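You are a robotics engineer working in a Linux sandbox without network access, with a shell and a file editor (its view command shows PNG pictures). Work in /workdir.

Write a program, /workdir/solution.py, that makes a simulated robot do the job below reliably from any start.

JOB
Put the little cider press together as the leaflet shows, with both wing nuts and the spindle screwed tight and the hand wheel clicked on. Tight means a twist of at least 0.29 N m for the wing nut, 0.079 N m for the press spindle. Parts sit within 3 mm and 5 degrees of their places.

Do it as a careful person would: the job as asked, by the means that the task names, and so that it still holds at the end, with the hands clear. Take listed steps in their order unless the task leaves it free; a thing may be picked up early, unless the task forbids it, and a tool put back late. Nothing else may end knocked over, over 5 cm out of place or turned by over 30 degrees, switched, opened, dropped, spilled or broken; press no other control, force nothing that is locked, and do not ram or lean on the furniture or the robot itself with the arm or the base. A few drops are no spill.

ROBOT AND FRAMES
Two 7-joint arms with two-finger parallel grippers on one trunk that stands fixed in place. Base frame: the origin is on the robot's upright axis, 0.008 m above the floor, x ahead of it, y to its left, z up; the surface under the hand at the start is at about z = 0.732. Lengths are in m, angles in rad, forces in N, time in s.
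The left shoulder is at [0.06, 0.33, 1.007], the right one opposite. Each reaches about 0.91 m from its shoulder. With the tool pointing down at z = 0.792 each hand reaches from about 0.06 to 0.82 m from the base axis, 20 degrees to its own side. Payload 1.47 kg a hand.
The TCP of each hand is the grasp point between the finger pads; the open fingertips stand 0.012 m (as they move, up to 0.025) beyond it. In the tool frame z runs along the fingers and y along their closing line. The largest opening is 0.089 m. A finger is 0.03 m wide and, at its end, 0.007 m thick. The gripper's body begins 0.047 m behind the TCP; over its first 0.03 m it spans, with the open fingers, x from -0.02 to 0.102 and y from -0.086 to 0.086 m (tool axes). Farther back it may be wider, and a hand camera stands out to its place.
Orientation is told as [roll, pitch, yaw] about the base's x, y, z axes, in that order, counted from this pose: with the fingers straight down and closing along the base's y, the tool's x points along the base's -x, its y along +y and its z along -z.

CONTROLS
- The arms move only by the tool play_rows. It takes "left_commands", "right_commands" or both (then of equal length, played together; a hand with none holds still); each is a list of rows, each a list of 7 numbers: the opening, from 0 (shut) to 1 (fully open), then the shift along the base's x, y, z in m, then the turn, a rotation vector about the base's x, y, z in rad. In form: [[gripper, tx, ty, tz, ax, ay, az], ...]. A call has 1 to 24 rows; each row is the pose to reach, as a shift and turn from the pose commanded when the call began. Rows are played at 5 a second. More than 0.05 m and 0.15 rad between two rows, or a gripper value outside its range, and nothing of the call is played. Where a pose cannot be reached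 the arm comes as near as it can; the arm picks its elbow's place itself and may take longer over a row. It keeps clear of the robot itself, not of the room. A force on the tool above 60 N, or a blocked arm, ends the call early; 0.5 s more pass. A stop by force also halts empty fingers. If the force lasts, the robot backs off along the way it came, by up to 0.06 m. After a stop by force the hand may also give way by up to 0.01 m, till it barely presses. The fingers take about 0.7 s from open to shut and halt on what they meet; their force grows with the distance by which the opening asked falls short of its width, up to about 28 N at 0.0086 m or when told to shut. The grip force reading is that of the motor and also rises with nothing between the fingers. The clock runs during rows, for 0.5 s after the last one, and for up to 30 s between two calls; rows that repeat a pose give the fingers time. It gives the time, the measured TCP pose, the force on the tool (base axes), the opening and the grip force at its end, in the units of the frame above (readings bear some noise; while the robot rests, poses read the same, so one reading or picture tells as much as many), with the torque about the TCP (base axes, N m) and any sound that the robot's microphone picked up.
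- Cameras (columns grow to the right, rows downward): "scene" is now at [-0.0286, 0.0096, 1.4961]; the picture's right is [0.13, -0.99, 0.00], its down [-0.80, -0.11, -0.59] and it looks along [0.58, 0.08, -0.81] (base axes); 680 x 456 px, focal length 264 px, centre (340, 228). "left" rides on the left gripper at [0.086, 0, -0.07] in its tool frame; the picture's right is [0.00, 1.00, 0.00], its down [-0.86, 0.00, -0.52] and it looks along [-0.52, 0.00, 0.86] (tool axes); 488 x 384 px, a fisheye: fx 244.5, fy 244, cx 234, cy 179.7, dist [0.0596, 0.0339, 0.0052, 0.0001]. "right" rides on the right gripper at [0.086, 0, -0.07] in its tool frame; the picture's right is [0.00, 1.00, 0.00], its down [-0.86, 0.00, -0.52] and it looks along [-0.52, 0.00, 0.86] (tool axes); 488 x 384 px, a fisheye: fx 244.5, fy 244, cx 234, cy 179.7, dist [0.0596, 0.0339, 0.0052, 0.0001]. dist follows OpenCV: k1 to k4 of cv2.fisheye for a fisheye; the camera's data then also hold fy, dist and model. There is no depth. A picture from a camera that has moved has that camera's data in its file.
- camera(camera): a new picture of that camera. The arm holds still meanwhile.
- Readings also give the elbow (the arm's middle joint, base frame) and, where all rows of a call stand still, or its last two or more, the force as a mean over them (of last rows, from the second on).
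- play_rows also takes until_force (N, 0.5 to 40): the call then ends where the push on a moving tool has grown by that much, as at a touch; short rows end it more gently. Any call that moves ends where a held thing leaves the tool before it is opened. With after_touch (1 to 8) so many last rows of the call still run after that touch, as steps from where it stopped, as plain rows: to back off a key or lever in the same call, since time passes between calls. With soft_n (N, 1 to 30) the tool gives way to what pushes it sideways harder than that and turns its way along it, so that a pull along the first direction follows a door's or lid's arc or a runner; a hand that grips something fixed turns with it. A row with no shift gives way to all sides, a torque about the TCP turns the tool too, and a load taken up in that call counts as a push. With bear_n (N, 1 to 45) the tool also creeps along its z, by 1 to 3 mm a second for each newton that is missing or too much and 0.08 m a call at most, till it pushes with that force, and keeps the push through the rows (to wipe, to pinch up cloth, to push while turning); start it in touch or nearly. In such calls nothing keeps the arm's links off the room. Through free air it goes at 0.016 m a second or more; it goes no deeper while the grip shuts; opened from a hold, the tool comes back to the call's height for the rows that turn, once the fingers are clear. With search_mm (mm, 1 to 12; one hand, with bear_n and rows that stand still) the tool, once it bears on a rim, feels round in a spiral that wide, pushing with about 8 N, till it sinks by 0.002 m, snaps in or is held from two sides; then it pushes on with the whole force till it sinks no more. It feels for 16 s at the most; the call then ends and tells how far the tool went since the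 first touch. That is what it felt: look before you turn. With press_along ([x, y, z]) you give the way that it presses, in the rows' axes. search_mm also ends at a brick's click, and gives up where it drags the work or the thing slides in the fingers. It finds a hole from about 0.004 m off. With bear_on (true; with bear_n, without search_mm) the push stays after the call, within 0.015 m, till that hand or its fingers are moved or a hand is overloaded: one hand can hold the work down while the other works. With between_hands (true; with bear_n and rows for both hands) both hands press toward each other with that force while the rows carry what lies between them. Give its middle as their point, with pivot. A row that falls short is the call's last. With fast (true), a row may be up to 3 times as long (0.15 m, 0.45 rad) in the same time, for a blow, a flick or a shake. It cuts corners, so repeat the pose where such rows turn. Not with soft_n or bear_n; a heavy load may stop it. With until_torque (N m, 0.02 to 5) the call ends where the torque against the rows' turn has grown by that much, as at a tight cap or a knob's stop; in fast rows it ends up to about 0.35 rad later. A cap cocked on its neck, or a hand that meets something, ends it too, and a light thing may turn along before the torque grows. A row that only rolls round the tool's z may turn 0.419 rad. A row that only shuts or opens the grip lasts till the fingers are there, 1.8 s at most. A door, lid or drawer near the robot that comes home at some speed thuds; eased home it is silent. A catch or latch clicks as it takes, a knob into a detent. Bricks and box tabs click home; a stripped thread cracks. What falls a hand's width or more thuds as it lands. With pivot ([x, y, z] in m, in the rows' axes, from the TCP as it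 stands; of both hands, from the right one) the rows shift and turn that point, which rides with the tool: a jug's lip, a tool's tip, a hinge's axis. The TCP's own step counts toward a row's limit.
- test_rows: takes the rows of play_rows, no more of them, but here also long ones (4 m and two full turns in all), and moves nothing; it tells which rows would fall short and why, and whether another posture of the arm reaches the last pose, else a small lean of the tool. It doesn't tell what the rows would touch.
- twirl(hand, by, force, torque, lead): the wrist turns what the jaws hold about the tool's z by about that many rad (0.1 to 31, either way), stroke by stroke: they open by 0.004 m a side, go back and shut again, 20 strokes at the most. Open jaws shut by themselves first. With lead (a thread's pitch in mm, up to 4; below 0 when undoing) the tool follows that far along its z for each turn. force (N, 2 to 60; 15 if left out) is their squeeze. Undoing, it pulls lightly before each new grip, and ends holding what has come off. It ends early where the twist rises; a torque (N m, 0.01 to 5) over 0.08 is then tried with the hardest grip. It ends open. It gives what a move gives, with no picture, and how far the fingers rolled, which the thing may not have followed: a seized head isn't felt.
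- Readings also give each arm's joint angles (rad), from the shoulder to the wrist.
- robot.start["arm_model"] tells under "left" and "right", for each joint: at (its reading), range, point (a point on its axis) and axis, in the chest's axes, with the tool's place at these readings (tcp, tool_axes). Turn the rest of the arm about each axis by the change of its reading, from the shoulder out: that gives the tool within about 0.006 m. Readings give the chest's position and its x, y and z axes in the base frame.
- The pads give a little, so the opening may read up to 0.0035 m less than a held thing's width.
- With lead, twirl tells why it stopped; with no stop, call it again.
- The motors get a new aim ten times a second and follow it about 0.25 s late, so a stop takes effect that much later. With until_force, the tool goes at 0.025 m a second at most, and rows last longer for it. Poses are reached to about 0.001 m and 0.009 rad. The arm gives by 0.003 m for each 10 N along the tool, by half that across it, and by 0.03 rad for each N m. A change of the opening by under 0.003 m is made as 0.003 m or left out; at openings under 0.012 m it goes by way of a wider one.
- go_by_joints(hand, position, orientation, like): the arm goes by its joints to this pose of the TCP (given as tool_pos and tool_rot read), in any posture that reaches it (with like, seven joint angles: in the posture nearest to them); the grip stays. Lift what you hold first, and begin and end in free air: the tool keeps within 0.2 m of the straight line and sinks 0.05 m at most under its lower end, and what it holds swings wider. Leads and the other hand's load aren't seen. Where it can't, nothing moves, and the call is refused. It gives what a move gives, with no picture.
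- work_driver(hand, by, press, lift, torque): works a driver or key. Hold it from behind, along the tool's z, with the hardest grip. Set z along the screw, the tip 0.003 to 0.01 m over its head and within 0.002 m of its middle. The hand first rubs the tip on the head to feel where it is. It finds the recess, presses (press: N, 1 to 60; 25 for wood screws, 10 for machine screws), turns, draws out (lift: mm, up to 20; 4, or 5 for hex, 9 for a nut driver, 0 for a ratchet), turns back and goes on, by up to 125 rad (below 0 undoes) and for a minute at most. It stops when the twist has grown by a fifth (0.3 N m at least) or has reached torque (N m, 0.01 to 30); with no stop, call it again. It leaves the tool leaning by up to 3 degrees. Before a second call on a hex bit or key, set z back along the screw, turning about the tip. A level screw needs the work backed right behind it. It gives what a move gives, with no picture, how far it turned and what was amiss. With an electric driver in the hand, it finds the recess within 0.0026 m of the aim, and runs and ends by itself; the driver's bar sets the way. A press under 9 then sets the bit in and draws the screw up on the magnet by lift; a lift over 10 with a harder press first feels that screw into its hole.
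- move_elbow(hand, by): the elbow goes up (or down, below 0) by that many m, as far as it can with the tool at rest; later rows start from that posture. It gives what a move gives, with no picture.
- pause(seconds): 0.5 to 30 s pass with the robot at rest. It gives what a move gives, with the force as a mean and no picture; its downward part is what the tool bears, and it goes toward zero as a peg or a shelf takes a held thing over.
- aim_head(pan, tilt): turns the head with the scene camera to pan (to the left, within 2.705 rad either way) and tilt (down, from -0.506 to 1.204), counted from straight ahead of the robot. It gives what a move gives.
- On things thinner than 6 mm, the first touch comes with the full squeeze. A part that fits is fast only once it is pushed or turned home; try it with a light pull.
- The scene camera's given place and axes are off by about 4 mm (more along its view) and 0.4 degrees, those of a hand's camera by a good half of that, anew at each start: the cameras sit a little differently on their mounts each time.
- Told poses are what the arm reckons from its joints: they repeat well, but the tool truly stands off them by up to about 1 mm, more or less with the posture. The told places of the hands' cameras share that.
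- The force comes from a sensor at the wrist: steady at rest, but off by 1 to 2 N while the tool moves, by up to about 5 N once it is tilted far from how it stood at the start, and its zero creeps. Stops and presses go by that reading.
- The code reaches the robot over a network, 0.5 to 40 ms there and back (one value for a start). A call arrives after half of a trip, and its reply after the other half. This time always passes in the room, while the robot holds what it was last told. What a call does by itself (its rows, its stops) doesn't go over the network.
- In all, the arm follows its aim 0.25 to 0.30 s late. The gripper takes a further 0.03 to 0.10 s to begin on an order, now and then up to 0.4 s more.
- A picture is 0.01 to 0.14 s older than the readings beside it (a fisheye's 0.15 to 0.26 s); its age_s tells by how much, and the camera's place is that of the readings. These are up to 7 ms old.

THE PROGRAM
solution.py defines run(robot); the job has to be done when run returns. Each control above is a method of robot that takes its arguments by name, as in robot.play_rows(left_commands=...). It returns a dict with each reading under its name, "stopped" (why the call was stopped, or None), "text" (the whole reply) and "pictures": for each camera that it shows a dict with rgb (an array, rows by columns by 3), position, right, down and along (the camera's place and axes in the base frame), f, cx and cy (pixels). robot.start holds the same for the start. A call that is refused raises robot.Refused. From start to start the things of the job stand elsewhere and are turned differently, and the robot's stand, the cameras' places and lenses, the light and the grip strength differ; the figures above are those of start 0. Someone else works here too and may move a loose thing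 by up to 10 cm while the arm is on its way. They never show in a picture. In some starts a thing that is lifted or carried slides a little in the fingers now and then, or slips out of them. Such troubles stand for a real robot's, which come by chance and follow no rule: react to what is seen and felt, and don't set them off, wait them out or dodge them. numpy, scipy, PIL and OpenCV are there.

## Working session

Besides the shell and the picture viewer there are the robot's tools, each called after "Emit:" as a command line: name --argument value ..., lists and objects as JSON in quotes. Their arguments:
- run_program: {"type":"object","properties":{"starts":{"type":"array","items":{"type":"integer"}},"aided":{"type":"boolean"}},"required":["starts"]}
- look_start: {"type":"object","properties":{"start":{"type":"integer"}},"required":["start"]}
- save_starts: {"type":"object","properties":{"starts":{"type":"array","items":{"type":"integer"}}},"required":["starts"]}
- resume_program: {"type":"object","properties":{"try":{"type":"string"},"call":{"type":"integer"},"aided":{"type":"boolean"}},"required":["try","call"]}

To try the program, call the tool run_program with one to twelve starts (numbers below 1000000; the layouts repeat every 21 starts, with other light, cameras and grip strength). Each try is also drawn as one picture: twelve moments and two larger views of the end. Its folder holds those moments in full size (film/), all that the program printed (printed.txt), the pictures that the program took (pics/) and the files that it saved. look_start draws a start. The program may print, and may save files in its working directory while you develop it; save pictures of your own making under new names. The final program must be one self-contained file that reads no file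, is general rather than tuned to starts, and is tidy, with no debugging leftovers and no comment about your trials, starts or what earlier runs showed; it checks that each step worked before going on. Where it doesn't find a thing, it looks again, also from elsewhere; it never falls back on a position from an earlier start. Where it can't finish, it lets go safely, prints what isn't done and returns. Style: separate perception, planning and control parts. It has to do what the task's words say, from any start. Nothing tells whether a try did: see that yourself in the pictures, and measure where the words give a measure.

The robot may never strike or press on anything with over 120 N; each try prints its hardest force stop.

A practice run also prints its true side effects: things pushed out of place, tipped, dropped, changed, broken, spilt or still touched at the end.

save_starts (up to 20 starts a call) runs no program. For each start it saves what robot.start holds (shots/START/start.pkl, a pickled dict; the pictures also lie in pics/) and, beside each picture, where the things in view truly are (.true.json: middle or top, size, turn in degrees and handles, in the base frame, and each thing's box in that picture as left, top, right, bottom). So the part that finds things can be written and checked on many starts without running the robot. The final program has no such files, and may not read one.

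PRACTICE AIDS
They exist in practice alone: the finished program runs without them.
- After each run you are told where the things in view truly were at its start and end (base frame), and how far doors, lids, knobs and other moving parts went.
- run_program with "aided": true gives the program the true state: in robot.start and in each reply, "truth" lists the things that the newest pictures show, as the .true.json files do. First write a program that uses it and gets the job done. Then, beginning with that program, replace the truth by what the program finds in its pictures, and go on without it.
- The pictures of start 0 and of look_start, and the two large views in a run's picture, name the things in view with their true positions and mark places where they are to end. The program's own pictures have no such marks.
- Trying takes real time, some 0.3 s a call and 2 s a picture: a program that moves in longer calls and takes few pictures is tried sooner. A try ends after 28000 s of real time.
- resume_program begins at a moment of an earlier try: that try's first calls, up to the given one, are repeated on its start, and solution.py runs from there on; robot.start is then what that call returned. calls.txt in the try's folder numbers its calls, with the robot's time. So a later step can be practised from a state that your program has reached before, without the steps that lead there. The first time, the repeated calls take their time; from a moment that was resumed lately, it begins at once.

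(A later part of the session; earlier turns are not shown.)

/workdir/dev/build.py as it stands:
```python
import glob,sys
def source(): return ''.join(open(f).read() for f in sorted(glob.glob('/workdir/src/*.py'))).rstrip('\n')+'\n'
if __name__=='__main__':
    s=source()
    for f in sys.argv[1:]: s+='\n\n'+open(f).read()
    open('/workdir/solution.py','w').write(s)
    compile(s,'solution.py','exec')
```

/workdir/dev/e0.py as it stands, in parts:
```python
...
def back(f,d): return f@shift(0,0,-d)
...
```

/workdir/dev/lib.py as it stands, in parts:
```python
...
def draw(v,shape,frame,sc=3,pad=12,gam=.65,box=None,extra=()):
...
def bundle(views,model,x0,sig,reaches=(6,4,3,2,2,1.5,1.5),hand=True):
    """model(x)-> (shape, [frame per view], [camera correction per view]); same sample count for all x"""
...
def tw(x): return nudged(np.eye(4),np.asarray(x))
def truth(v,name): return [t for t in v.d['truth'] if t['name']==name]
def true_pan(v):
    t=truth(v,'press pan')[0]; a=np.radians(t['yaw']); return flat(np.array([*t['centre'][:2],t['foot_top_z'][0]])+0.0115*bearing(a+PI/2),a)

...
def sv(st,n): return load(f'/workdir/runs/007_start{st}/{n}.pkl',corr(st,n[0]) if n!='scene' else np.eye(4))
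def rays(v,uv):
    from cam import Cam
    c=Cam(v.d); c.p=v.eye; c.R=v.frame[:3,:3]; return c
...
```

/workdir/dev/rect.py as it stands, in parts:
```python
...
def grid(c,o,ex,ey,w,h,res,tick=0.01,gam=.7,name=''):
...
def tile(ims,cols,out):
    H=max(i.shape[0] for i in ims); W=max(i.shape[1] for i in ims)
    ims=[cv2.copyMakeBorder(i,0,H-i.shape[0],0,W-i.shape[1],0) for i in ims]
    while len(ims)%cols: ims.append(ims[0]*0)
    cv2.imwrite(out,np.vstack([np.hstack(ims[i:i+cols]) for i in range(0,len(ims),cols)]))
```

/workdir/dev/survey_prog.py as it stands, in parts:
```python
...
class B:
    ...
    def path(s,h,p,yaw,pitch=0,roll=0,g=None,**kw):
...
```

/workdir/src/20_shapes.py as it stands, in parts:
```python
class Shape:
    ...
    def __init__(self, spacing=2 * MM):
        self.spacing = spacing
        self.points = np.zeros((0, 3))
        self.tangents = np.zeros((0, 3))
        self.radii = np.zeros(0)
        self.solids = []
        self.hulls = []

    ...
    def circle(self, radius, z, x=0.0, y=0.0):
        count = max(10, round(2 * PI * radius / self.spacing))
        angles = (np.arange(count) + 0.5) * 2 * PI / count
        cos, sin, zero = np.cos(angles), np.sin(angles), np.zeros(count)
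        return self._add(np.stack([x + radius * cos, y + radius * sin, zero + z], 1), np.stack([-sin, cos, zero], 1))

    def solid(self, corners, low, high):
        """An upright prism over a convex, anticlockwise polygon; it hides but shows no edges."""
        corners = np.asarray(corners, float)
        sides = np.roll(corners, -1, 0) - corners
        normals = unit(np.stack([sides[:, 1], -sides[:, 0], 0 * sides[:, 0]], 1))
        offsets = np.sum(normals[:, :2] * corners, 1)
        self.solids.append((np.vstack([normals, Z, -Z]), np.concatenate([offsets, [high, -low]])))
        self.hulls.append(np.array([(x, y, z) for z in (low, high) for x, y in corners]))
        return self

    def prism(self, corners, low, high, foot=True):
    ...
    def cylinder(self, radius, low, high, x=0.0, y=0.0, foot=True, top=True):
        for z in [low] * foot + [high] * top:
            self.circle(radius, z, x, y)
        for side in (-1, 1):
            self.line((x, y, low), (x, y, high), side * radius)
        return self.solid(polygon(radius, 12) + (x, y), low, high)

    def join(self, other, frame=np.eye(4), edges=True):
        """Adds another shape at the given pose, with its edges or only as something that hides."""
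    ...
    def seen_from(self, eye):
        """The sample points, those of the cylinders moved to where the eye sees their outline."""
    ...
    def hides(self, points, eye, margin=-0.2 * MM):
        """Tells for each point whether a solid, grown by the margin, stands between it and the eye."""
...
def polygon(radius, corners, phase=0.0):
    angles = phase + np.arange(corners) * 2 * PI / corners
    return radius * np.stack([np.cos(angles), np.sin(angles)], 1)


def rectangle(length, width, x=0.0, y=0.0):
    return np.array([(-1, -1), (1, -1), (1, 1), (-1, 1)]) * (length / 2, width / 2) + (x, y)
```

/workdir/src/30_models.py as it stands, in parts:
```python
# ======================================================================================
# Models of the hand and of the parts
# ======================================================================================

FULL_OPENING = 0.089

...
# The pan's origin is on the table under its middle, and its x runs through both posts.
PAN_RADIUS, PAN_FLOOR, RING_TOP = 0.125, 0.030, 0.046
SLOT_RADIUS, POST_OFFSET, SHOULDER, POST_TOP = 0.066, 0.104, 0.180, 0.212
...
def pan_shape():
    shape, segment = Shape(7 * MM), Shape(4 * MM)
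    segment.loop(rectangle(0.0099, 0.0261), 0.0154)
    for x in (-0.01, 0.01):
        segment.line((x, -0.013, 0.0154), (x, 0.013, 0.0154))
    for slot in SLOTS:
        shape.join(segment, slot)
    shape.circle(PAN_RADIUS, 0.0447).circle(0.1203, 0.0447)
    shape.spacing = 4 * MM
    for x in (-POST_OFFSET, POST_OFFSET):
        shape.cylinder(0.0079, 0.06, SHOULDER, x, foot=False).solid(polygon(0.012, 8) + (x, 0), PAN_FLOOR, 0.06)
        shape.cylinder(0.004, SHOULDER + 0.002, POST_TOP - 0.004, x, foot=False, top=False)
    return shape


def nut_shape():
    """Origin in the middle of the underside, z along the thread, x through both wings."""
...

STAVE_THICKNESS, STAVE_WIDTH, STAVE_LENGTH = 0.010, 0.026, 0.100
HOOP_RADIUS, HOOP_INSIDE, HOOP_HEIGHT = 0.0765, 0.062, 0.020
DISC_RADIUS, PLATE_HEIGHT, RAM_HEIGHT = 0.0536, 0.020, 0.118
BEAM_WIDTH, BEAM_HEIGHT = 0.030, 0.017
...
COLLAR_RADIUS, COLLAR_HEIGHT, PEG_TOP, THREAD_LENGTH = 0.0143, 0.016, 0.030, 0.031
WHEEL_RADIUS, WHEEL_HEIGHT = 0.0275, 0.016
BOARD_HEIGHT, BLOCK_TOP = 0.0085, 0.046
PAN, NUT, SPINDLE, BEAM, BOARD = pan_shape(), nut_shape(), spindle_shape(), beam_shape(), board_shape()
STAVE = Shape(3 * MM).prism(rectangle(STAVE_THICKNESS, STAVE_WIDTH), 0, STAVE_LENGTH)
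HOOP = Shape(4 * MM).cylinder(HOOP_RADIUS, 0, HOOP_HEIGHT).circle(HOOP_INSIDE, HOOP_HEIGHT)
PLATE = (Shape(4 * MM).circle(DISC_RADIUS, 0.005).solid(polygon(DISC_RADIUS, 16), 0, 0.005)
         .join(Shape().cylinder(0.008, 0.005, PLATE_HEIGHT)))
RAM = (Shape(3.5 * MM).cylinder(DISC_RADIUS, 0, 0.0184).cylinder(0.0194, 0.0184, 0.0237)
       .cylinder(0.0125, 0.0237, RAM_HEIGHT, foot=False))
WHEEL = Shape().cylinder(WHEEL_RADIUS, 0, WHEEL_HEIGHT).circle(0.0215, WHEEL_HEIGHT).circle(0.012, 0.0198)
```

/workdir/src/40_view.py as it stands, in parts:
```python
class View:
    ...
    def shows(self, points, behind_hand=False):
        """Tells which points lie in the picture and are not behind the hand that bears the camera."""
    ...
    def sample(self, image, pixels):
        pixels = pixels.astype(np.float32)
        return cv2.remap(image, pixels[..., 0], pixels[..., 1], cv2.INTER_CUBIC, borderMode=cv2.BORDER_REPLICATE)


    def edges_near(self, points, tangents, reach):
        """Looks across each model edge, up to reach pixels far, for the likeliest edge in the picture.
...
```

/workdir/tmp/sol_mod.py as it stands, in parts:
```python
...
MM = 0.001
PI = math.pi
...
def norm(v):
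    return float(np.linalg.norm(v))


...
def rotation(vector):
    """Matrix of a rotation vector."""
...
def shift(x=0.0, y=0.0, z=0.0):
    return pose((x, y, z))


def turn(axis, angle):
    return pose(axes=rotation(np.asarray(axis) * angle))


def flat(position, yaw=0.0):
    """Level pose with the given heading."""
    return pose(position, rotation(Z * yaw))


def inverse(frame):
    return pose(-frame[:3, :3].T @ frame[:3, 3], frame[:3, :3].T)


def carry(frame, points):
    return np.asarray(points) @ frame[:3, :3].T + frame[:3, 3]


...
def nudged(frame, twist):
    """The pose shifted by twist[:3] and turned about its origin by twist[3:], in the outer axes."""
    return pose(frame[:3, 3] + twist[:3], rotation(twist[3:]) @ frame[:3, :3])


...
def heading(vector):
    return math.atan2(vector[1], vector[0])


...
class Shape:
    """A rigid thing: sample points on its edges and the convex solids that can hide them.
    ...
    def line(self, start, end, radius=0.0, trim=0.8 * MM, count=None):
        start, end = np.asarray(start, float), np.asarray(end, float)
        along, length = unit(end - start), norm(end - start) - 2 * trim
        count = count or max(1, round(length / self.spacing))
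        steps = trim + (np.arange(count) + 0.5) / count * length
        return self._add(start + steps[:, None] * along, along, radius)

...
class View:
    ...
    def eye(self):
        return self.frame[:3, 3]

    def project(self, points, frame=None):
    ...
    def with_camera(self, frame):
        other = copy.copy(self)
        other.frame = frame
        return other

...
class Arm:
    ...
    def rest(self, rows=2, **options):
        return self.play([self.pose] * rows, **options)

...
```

View /workdir/tmp/a.png

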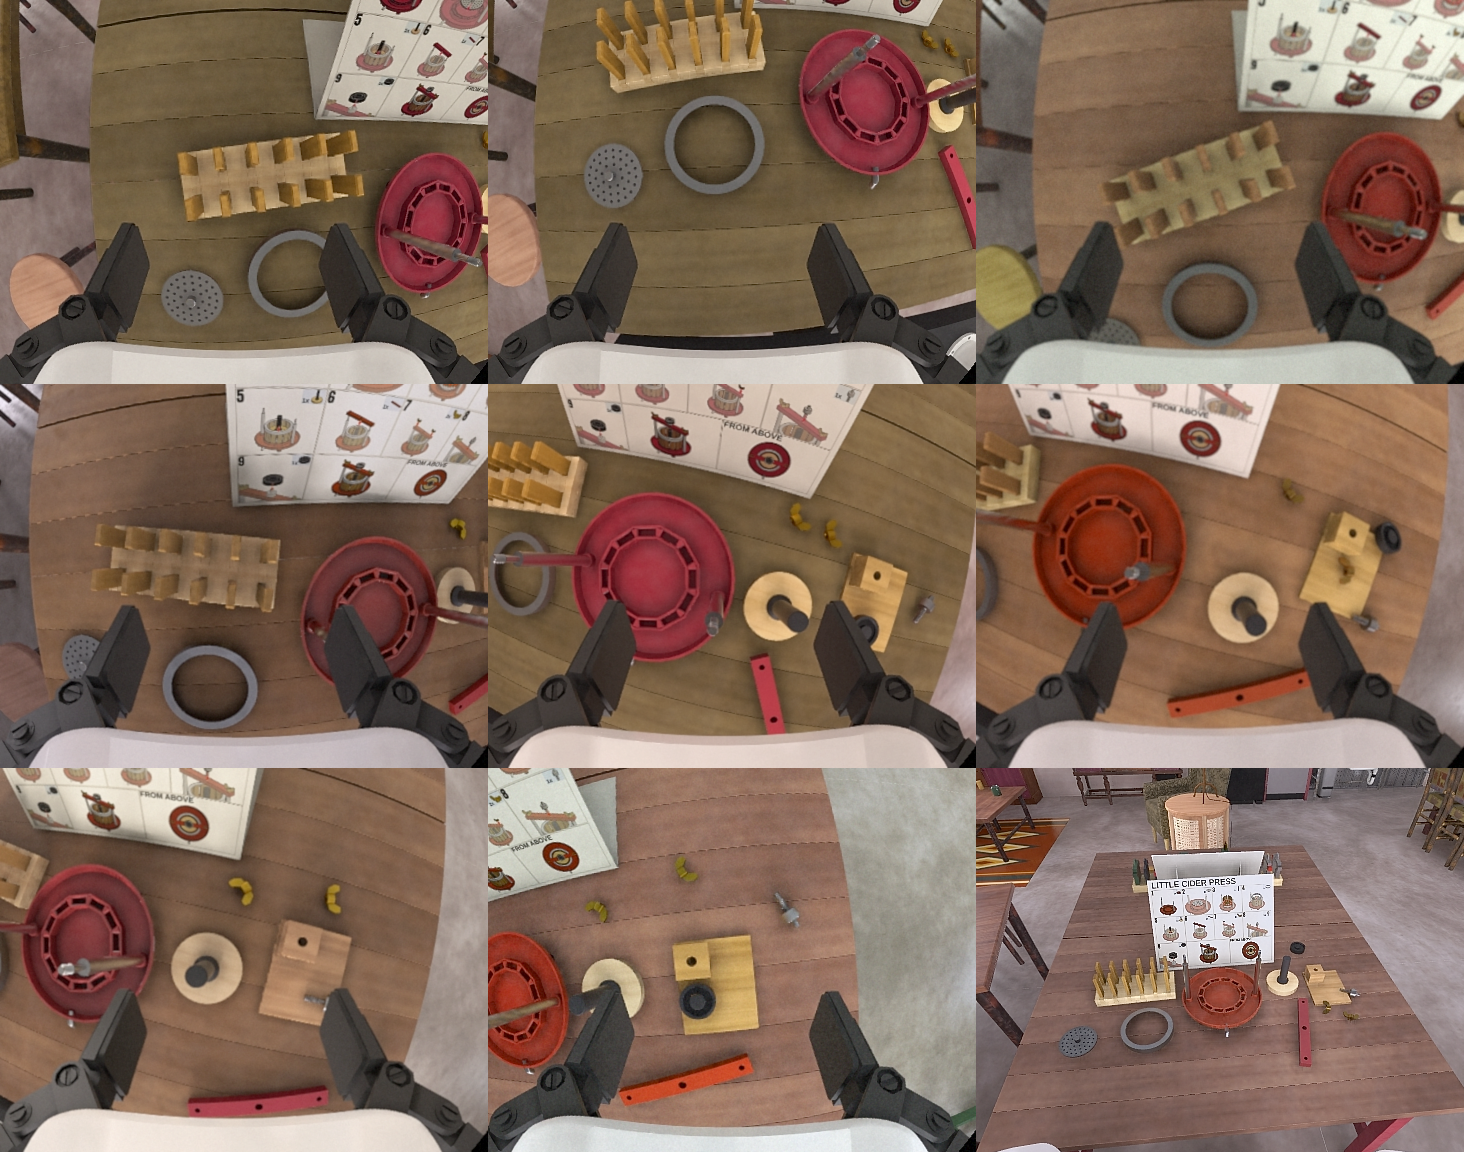

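```bash
cd /workdir && cat >> dev/lib.py <<'EOF'
def true_rack(v):
    s=truth(v,'oak stave'); P=np.array([t['centre'] for t in s]); assert len(P)==12
    c=P.mean(0); u=np.linalg.svd(P[:,:2]-c[:2])[2][0]; return flat([c[0],c[1],c[2]-.06],heading(u))
EOF
python3 - <<'EOF'
import sys; sys.path.insert(0,'/workdir/dev')
from lib import *
from rect import grid
ims=[]
sc=sv(1,'scene'); F=true_rack(sc)
for n,z in (('l1',.03),('l2',.03)):
    v=sv(1,n); ims.append(grid(rays(v,0),carry(F,(0,0,z)),F[:3,0],-F[:3,1],.32,.16,.0005,.02,name=n))
v=sv(1,'l2'); sg=np.sign(F[0,1]); ims.append(grid(rays(v,0),carry(F,(0,-sg*.048,.04)),F[:3,0],-Z,.32,.16,.0005,.02,name='side'))
v=sv(1,'r2'); sg=np.sign(F[1,0]); ims.append(grid(rays(v,0),carry(F,(-sg*.125,0,.04)),F[:3,1],-Z,.32,.16,.0005,.02,name='end'))
tile(ims,2,'tmp/a.png')
EOF
```

```text
(no output)
```

View /workdir/tmp/a.png

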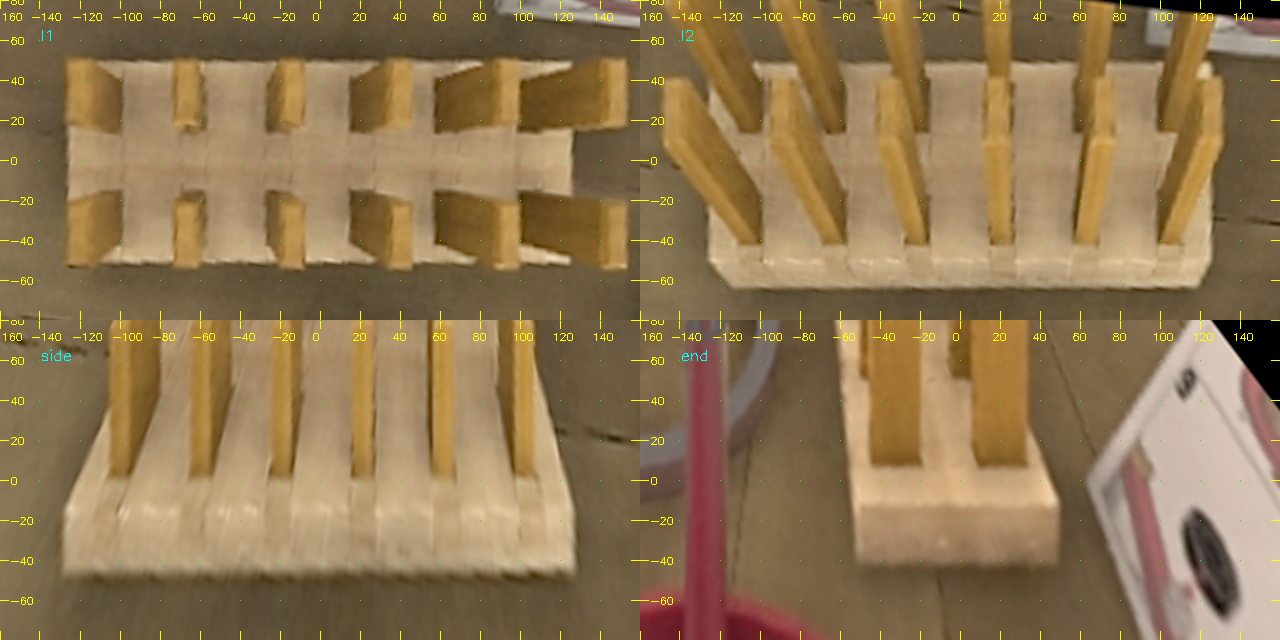

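```bash
cd /workdir && python3 - <<'EOF'
import sys; sys.path.insert(0,'/workdir/dev')
from lib import *
# corners from the white region of the scene picture
for st in range(12):
    v=sv(st,'scene'); tz=true_pan(v)[2,3]; c=rays(v,0)
    rgb=v.rgb; m=((rgb.min(2)>150)&(rgb.max(2)-rgb.min(2)<45)).astype(np.uint8)
    m=cv2.morphologyEx(m,cv2.MORPH_CLOSE,np.ones((3,3)))
    p=true_pan(v); seed=v.project(np.array([p[0,3]+.25,p[1,3],tz+.12])).astype(int)
    cs,_=cv2.findContours(m,cv2.RETR_EXTERNAL,cv2.CHAIN_APPROX_NONE)
    cs=[k for k in cs if cv2.pointPolygonTest(cv2.convexHull(k),tuple(map(float,seed)),False)>0]
    if not cs: print(st,'none'); continue
    h=cv2.convexHull(max(cs,key=cv2.contourArea))[:,0]; a=h[np.argmax(h[:,1]-h[:,0]*.3)]; b=h[np.argmax(h[:,1]+h[:,0]*.3)]
    A,B=c.onz(a,tz),c.onz(b,tz); print(st,A,B,round(norm(A-B),3),'pan',p[:2,3],round(np.degrees(heading(p[:3,0]))),round(np.degrees(heading(B-A))))
ims=[]
for st in (1,4,7,9):
    v=sv(st,'scene'); ims.append(cv2.resize(v.d['rgb'][50:230,220:440,::-1],None,fx=2,fy=2,interpolation=cv2.INTER_CUBIC))
tile(ims,4,'tmp/a.png')
EOF
```

```text
0 [0.75 0.29 0.73] [ 0.77 -0.13  0.73] 0.416 pan [0.58 0.1 ] -85 -87
1 [0.84 0.16 0.74] [ 0.85 -0.19  0.74] 0.353 pan [0.62 0.01] -87 -88
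2 [0.84 0.16 0.74] [ 0.85 -0.18  0.74] 0.336 pan [0.64 0.01] -83 -88
3 [0.81 0.16 0.74] [ 0.85 -0.21  0.74] 0.378 pan [ 0.64 -0.02] -85 -84
4 [0.82 0.2  0.74] [ 0.83 -0.11  0.74] 0.303 pan [0.65 0.07] -90 -89
5 [0.9  0.28 0.73] [ 0.9  -0.15  0.73] 0.426 pan [0.66 0.02] -82 -90
6 [0.83 0.24 0.73] [ 0.8  -0.13  0.73] 0.366 pan [0.59 0.09] -93 -95
7 [0.84 0.21 0.74] [ 0.87 -0.06  0.74] 0.269 pan [0.61 0.14] -87 -84
8 [0.83 0.13 0.74] [ 0.81 -0.27  0.74] 0.394 pan [ 0.5  -0.04] 86 -92
9 [0.8  0.27 0.73] [ 0.86 -0.14  0.73] 0.415 pan [0.62 0.05] -85 -82
10 [0.75 0.21 0.74] [ 0.75 -0.21  0.74] 0.417 pan [0.6  0.09] -93 -90
11 [0.84 0.26 0.75] [ 0.86 -0.16  0.75] 0.418 pan [0.68 0.05] -91 -87
```

View /workdir/tmp/a.png

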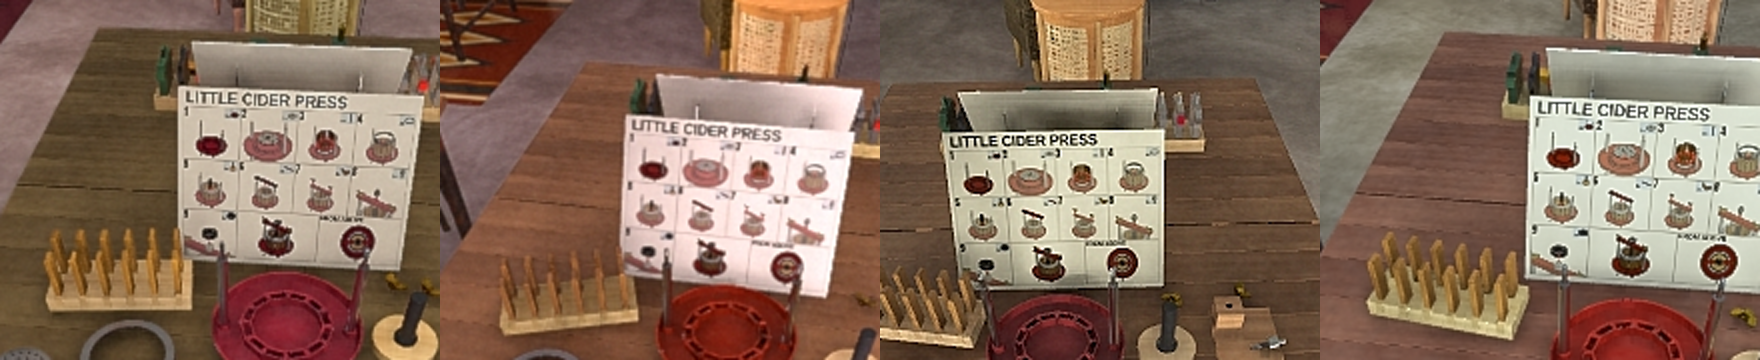

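```bash
cd /workdir && cat > tmp/t1.py <<'EOF'
import sys; sys.path.insert(0,'/workdir/dev')
from lib import *
def leaf(g):
    W,L,a,z0=g; s=Shape(); c=[(0,-W/2,z0),(0,W/2,z0),(L*np.sin(a),W/2,z0+L*np.cos(a)),(L*np.sin(a),-W/2,z0+L*np.cos(a))]
    for p,q in zip(c,c[1:]+c[:1]): s.line(p,q,count=40)
    return s
ims=[]
for st,(x,y,yaw) in {0:(.76,.08,3),9:(.83,.065,8),10:(.75,0,0),11:(.85,.05,3)}.items():
    vs=[sv(st,n) for n in ('scene','r1','r2','l1','l3','r4')]; tz=true_pan(vs[0])[2,3]; F=flat([x,y,tz],np.radians(yaw))
    def model(v): return leaf(v[3:7]),[nudged(F,np.r_[v[:2],0,0,0,v[2]])]*6,[tw(v[7:])]+[np.eye(4)]*5
    x0=np.r_[0,0,0,.42,.30,.5,0,np.zeros(6)]; sig=[.02,.02,.05,.01,.02,.1,.005]+[.004]*3+[.005]*3
    v,sd,q=bundle(vs,model,x0,sig,(16,12,10,8,6,4,3,2,2)); print(st,v[:7]*1000,q, (model(v)[1][0][:2,3]*1000))
    sh,fr,co=model(v); ims.append(draw(vs[0].with_camera(vs[0].frame@co[0]),sh,fr[0],380))
tile(ims,4,'tmp/a.png')
EOF
python3 tmp/t1.py
```

```text
0 [ -2.13  -0.32 -12.3  423.29 304.62 524.55   3.31] (np.float32(0.99622697), np.float64(0.2112430476574647)) [757.87  79.68]
9 [ -7.28  -7.85  -3.25 421.09 302.14 525.3    4.89] (np.float32(0.99352336), np.float64(0.2892911030784579)) [822.72  57.15]
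10 [  4.66  -8.    58.49 420.74 301.92 522.23   4.8 ] (np.float32(0.97245276), np.float64(0.2568617132606088)) [754.66  -8.  ]
11 [-14.66   3.1   -1.31 420.72 303.58 515.68   4.02] (np.float32(0.9749897), np.float64(0.24803939208105127)) [835.34  53.1 ]
```

View /workdir/tmp/a.png

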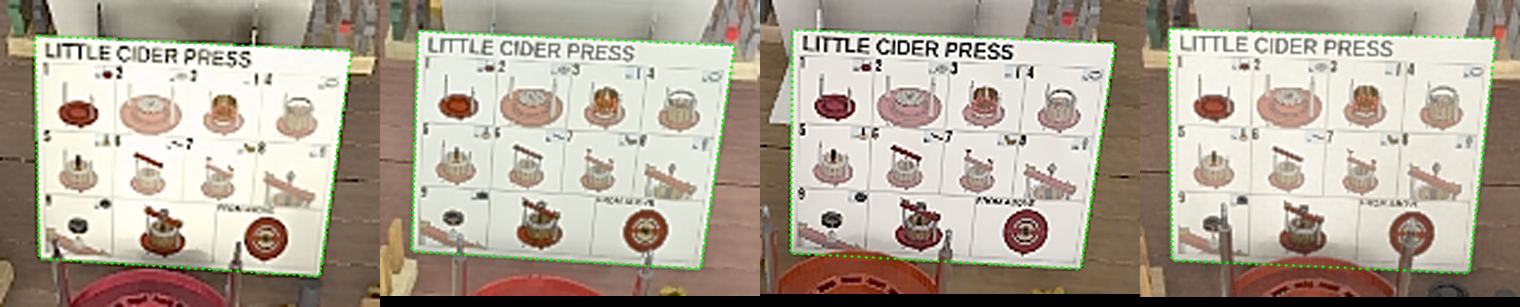

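```bash
cd /workdir && python3 - <<'EOF'
s=open('src/20_shapes.py').read()
s=s.replace('''        self.hulls.append(np.array([(x, y, z) for z in (low, high) for x, y in corners]))
        return self
''','''        return self.bulk(corners, low, high)

    def bulk(self, corners, low, high):
        """An upright prism that only counts as an obstacle."""
        self.hulls.append(np.array([(x, y, z) for z in (low, high) for x, y in corners]))
        return self
''')
s=s.replace('''        return self.solid(polygon(radius, 12) + (x, y), low, high)
''','''        return self.solid(polygon(radius, 12 if radius < 0.02 else 20) + (x, y), low, high)

    def ring(self, inner, outer, low, high, hiding=False):
        """The wall of a tube, without edges."""
        inside, outside = polygon(inner, 24), polygon(outer, 24)
        for i in range(24):
            (self.solid if hiding else self.bulk)([inside[i - 1], outside[i - 1], outside[i], inside[i]], low, high)
        return self
''')
open('src/20_shapes.py','w').write(s)
s=open('src/30_models.py').read()
s=s.replace('''        shape.cylinder(0.004, SHOULDER + 0.002, POST_TOP - 0.004, x, foot=False, top=False)
    return shape
''','''        shape.cylinder(0.004, SHOULDER + 0.002, POST_TOP - 0.004, x, foot=False, top=False)
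        shape.bulk(polygon(0.004, 8) + (x, 0), SHOULDER, POST_TOP)
    shape.bulk(polygon(PAN_RADIUS, 24), 0, PAN_FLOOR).bulk(rectangle(0.012, 2 * SPOUT_REACH), 0, PAN_FLOOR)
    return shape.ring(0.056, 0.076, 0, RING_TOP).ring(0.12, PAN_RADIUS, 0, RING_TOP)
''')
s=s.replace("PAN_RADIUS, PAN_FLOOR, RING_TOP = 0.125, 0.030, 0.046","PAN_RADIUS, SPOUT_REACH, PAN_FLOOR, RING_TOP = 0.125, 0.149, 0.030, 0.046")
s=s.replace('''STAVE_THICKNESS, STAVE_WIDTH,''','''def leaflet_shape():
    """The leaflet on its stand; origin under the middle of its lower edge, x toward its back."""
    half, depth, low, high = 0.2105, 0.151, 0.004, 0.266
    corners = [(0, -half, low), (0, half, low), (depth, half, high), (depth, -half, high)]
    shape = Shape(8 * MM)
    for start, end in zip(corners, corners[1:] + corners[:1]):
        shape.line(start, end)
    for share in np.arange(30) / 30:
        shape.bulk(rectangle(0.3, 2 * half, 0.15 + share * depth), 0, low + (share + 1 / 30) * (high - low))
    return shape


STAVE_THICKNESS, STAVE_WIDTH,''')
s=s.replace('''STAVE = Shape(3 * MM)''','''LEAFLET = leaflet_shape()
RACK = Shape(5 * MM).prism(rectangle(0.252, 0.1), 0, 0.03)
POCKETS = [shift(0.042 * (column - 2.5), 0.028 * row, 0.01) for column in range(6) for row in (-1, 1)]
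STAVE = Shape(3 * MM)''')
s=s.replace("HOOP = Shape(4 * MM).cylinder(HOOP_RADIUS, 0, HOOP_HEIGHT).circle(HOOP_INSIDE, HOOP_HEIGHT)",
"""FULL_RACK = functools.reduce(lambda shape, pocket: shape.join(STAVE, pocket), POCKETS, Shape().join(RACK))
HOOP = Shape(4 * MM).cylinder(HOOP_RADIUS, 0, HOOP_HEIGHT).circle(HOOP_INSIDE, HOOP_HEIGHT)
HOOP.hulls = Shape().ring(HOOP_INSIDE, HOOP_RADIUS, 0, HOOP_HEIGHT).hulls""")
s=s.replace("        self.hulls","        self.hulls")
open('src/30_models.py','w').write(s)
s=open('src/40_view.py').read()
s='''# ======================================================================================
# Perception
# ======================================================================================

'''+s.replace("cv2.BORDER_REPLICATE)\n\n\n","cv2.BORDER_REPLICATE)\n\n")
open('src/40_view.py','w').write(s)
EOF
cat > src/35_kinds.py <<'EOF'
LYING = turn(Y, PI / 2) @ turn(Z, PI / 2)


class Kind:
    """One sort of thing as it rests on a level surface.

    rest is its pose over that surface, levels are the heights of the edges that mark it from above,
    and it looks the same after a turn by period (0 if it is round).
    """

    def __init__(self, name, shape, levels, period, rest=np.eye(4), small=False):
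        self.name, self.shape, self.levels, self.period = name, shape, levels, period
        self.rest, self.small = rest, small


KINDS = {kind.name: kind for kind in [
    Kind("pan", PAN, [RING_TOP], PI / 6),
    Kind("leaflet", LEAFLET, [0.004], 2 * PI),
    Kind("rack", FULL_RACK, [0.03, 0.11], PI),
    Kind("board", BOARD, [BOARD_HEIGHT, BLOCK_TOP], 2 * PI),
    Kind("hoop", HOOP, [HOOP_HEIGHT], 0),
    Kind("ram", RAM, [0.02, RAM_HEIGHT], 0),
    Kind("plate", PLATE, [0.005, PLATE_HEIGHT], 0),
    Kind("beam", BEAM, [BEAM_HEIGHT], PI),
    Kind("wheel", WHEEL, [WHEEL_HEIGHT], 0, small=True),
    Kind("spindle", SPINDLE, [0.016], 2 * PI, shift(z=COLLAR_RADIUS) @ LYING, small=True),
    Kind("nut", NUT, [0.011], 2 * PI, shift(z=0.009) @ LYING, small=True)]}


EOF
cat > src/50_search.py <<'EOF'
class Overview:
    """Top-down maps of the edges that several pictures show at a given height."""

    CELL, STRIDE = 1.5 * MM, 8

    def __init__(self, views, low=(0.18, -0.68), high=(1.02, 0.84)):
        self.views, self.corner = views, np.array(low)
        self.blocks = np.ceil((np.array(high) - low) / (self.CELL * self.STRIDE)).astype(int)
        self.size = self.blocks * self.STRIDE
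        self.maps = {}

    def _enlarged(self, coarse):
        return cv2.resize(coarse.astype(np.float32), tuple(self.size[::-1]), interpolation=cv2.INTER_LINEAR)

    def edges(self, height):
        """For each cell an edge's strength times the cosine and the sine of twice its normal's heading."""
        if height not in self.maps:
            cells = (np.indices(self.blocks).transpose(1, 2, 0) + 0.5) * self.STRIDE - 0.5
            points = np.dstack([self.corner + cells * self.CELL, np.full(self.blocks, height)])
            total, weights = np.zeros((*self.size, 2), np.float32), np.full(self.size, 0.03, np.float32)
            for view in self.views:
                sight = view.eye - points
                weight = np.clip(sight[..., 2] / np.linalg.norm(sight, axis=2), 0, 1) ** 6
                weight *= ndimage.binary_erosion(view.shows(points.reshape(-1, 3)).reshape(self.blocks), border_value=1)
                if weight.max() < 0.03:
                    continue
                image = view.sample(np.log(view.rgb + 12), self._enlarged(view.project(points)))
                image = cv2.GaussianBlur(image, (0, 0), 0.7)
                dx, dy = (cv2.Sobel(image, cv2.CV_32F, *order) for order in ((0, 1), (1, 0)))
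                edges = cv2.merge([cv2.transform(part, np.ones((1, 3))) for part in (dx * dx - dy * dy, 2 * dx * dy)])
                strength, weight = cv2.magnitude(*cv2.split(edges)), self._enlarged(weight)
                grain = np.median(strength[::4, ::4][weight[::4, ::4] > weight.max() / 4])
                total += edges * (weight / (strength + 12 * grain + 0.1))[..., None]
                weights += weight
            self.maps[height] = total / weights[..., None]
        return self.maps[height]

    def spots(self, kind, floor, count):
        """The likeliest poses of a thing that rests at the given height, each with a score up to 1."""
        points, normals, levels = outline_from_above(kind)
        radius = np.linalg.norm(points, axis=1).max()
        shrink = 1 if kind.small else 2
        cell, half = self.CELL * shrink, int(radius / self.CELL / shrink) + 2
        maps = [cv2.resize(self.edges(round(floor + level, 4)), None, fx=1 / shrink, fy=1 / shrink,
                           interpolation=cv2.INTER_AREA) for level in kind.levels]
        best = np.full(maps[0].shape[:2], -1.0, np.float32)
        yaws = np.zeros_like(best)
        for yaw in np.linspace(0, kind.period, max(1, round(kind.period * radius / cell / 2)), endpoint=False):
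            cells = np.round(points @ rotation(Z * yaw)[:2, :2].T / cell).astype(int) + half
            score = np.zeros_like(best)
            for (level, edges), (part, wave) in itertools.product(enumerate(maps), enumerate((np.cos, np.sin))):
                kernel = np.zeros((2 * half + 1, 2 * half + 1), np.float32)
                np.add.at(kernel, tuple(cells[levels == level].T), wave(2 * (normals[levels == level] + yaw)))
                score += cv2.filter2D(edges[..., part], -1, kernel / len(points), borderType=cv2.BORDER_CONSTANT)
            yaws[score > best] = yaw
            best = np.maximum(best, score)
        peaks = np.argwhere(best == cv2.dilate(best, np.ones((15, 15))))
        peaks = peaks[np.argsort(-best[tuple(peaks.T)])[:count]]
        places = self.corner + ((peaks + 0.5) * shrink - 0.5) * self.CELL
        return [(float(best[tuple(peak)]), flat((*place, floor), yaws[tuple(peak)]) @ kind.rest)
                for peak, place in zip(peaks, places)]


@functools.lru_cache(maxsize=None)
def outline_from_above(kind):
    """The level edges that show from above: their places, the headings of their normals, and their levels."""
    eye = carry(inverse(kind.rest), 3 * Z)
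    points = kind.shape.seen_from(eye)
    shown = ~kind.shape.hides(points, eye, -0.05 * MM)
    points, tangents = carry(kind.rest, points), kind.shape.tangents @ kind.rest[:3, :3].T
    gaps = np.abs(points[:, 2:] - np.array(kind.levels))
    shown &= (np.abs(tangents[:, 2]) < 0.75) & (gaps.min(1) < 12 * MM)
    return points[shown, :2], np.arctan2(tangents[shown, 0], -tangents[shown, 1]), gaps[shown].argmin(1)


EOF
cat > tmp/t1.py <<'EOF'
import sys; sys.path.insert(0,'/workdir/dev')
from lib import *
for st in range(12):
    vs=[sv(st,n) for n in ('r0','r1','r2','r3','l0','l1','l2')]; tz=true_pan(vs[0])[2,3]
    t=time.time(); o=Overview(vs); out=''
    for k in KINDS.values():
        s=o.spots(k,tz,3); out+=' %s %s |'%(k.name[:3],' '.join('%d'%(100*x[0]) for x in s))
    print(st,out,'%.1f'%(time.time()-t))
    if st==4:
        e=o.edges(round(tz+.011,4)); cv2.imwrite('tmp/a.png',np.clip(np.linalg.norm(e,axis=2)[::-1,::-1]*255,0,255))
EOF
python3 tmp/t1.py
```

```text
0  pan 62 20 9 | lea 93 84 80 | rac 34 25 25 | boa 64 39 27 | hoo 82 41 18 | ram 65 31 25 | pla 54 35 30 | bea 65 37 36 | whe 77 34 30 | spi 44 35 34 | nut 66 49 48 | 15.9
1  pan 64 19 11 | lea 88 79 78 | rac 40 30 29 | boa 69 48 29 | hoo 78 33 20 | ram 71 23 23 | pla 56 43 23 | bea 73 44 43 | whe 71 34 25 | spi 38 33 30 | nut 57 56 46 | 15.9
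2  pan 58 18 11 | lea 85 78 78 | rac 37 27 25 | boa 64 44 31 | hoo 80 35 18 | ram 63 25 24 | pla 46 39 24 | bea 77 40 38 | whe 68 32 26 | spi 36 30 29 | nut 71 49 49 | 15.5
3  pan 57 20 10 | lea 86 72 71 | rac 41 30 28 | boa 63 37 33 | hoo 77 35 19 | ram 66 24 21 | pla 43 35 24 | bea 63 39 29 | whe 67 36 21 | spi 35 34 29 | nut 53 48 41 | 15.2
4  pan 55 15 9 | lea 84 68 55 | rac 29 22 20 | boa 51 30 24 | hoo 63 29 18 | ram 68 22 22 | pla 38 29 22 | bea 68 36 35 | whe 63 34 22 | spi 41 32 29 | nut 44 43 43 | 15.3
5  pan 53 18 8 | lea 82 67 64 | rac 39 34 33 | boa 53 40 25 | hoo 76 30 18 | ram 66 29 22 | pla 54 36 23 | bea 55 31 30 | whe 62 32 21 | spi 35 34 31 | nut 44 42 42 | 15.3
6  pan 65 15 8 | lea 80 80 73 | rac 36 27 22 | boa 66 40 25 | hoo 69 35 17 | ram 69 23 22 | pla 39 34 23 | bea 70 39 38 | whe 75 33 24 | spi 34 32 30 | nut 62 48 46 | 15.6
7  pan 59 21 8 | lea 87 80 78 | rac 29 23 19 | boa 62 38 26 | hoo 81 38 18 | ram 66 26 26 | pla 52 37 29 | bea 70 41 36 | whe 75 31 29 | spi 38 34 31 | nut 70 68 52 | 16.0
8  pan 61 18 12 | lea 90 72 72 | rac 35 24 24 | boa 62 41 30 | hoo 73 39 20 | ram 65 24 20 | pla 45 35 21 | bea 62 38 30 | whe 73 34 24 | spi 30 29 28 | nut 48 44 41 | 16.4
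9  pan 60 21 8 | lea 81 74 66 | rac 36 26 24 | boa 61 41 29 | hoo 79 32 18 | ram 63 24 23 | pla 42 37 25 | bea 60 39 37 | whe 63 36 22 | spi 31 31 30 | nut 47 47 46 | 16.4
10  pan 66 20 10 | lea 90 85 69 | rac 43 32 28 | boa 57 40 27 | hoo 86 36 23 | ram 62 28 25 | pla 62 45 25 | bea 66 37 35 | whe 65 32 24 | spi 42 35 32 | nut 55 48 43 | 16.2
11  pan 58 20 9 | lea 84 80 74 | rac 33 23 23 | boa 68 45 30 | hoo 85 36 24 | ram 68 28 24 | pla 63 42 28 | bea 66 38 33 | whe 64 30 23 | spi 53 39 35 | nut 71 63 46 | 16.2[ WARN:0@78.128] global loadsave.cpp:1063 imwrite_ Unsupported depth image for selected encoder is fallbacked to CV_8U.
```

View /workdir/tmp/a.png

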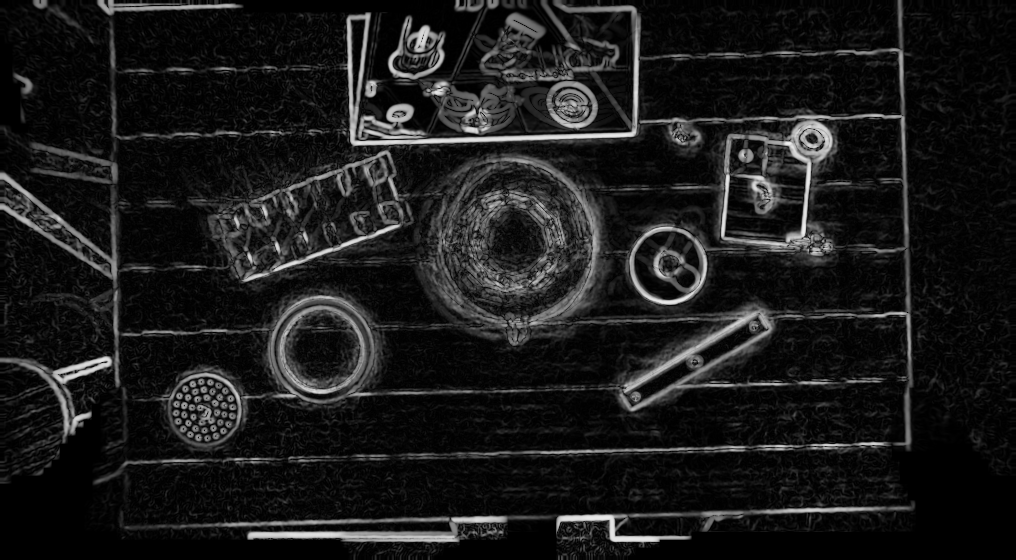

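```bash
cd /workdir && cat > tmp/t1.py <<'EOF'
import sys; sys.path.insert(0,'/workdir/dev')
from lib import *
def mosaic(o,height):
    cells = (np.indices(o.blocks).transpose(1, 2, 0) + 0.5) * o.STRIDE - 0.5
    points = np.dstack([o.corner + cells * o.CELL, np.full(o.blocks, height)])
    tot=np.zeros((*o.size,3),np.float32); W=np.full(o.size,1e-6,np.float32)
    for view in o.views:
        sight = view.eye - points
        weight = np.clip(sight[..., 2] / np.linalg.norm(sight, axis=2), 0, 1) ** 12
        weight *= ndimage.binary_erosion(view.shows(points.reshape(-1, 3)).reshape(o.blocks), border_value=1)
        w=o._enlarged(weight); tot+=view.sample(view.rgb, o._enlarged(view.project(points)))*w[...,None]; W+=w
    return tot/W[...,None]
A=[];B=[]
for st in range(12):
    vs=[sv(st,n) for n in ('r0','r1','r2','r3')]; tz=true_pan(vs[0])[2,3]
    o=Overview(vs,(.4,-.52),(.92,-.04)); m=mosaic(o,tz+.012)[::-1,::-1]; m=np.maximum(m,0)
    l=np.log(m+8); brass=np.clip((l[...,1]-l[...,2]-np.maximum(l[...,0]-l[...,1]-.35,0))/1.6,0,1); grey=np.clip(1-np.std(l,axis=2)/.2,0,1)
    A.append((255*(m[:,:,::-1]/255)**.8).clip(0,255).astype(np.uint8)); B.append((np.dstack([grey,brass,brass])*255).astype(np.uint8))
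tile([cv2.resize(i,None,fx=.85,fy=.85) for i in A[:6]+B[:6]+A[6:]+B[6:]],6,'tmp/a.png')
EOF
python3 tmp/t1.py
```

```text
(no output)
```

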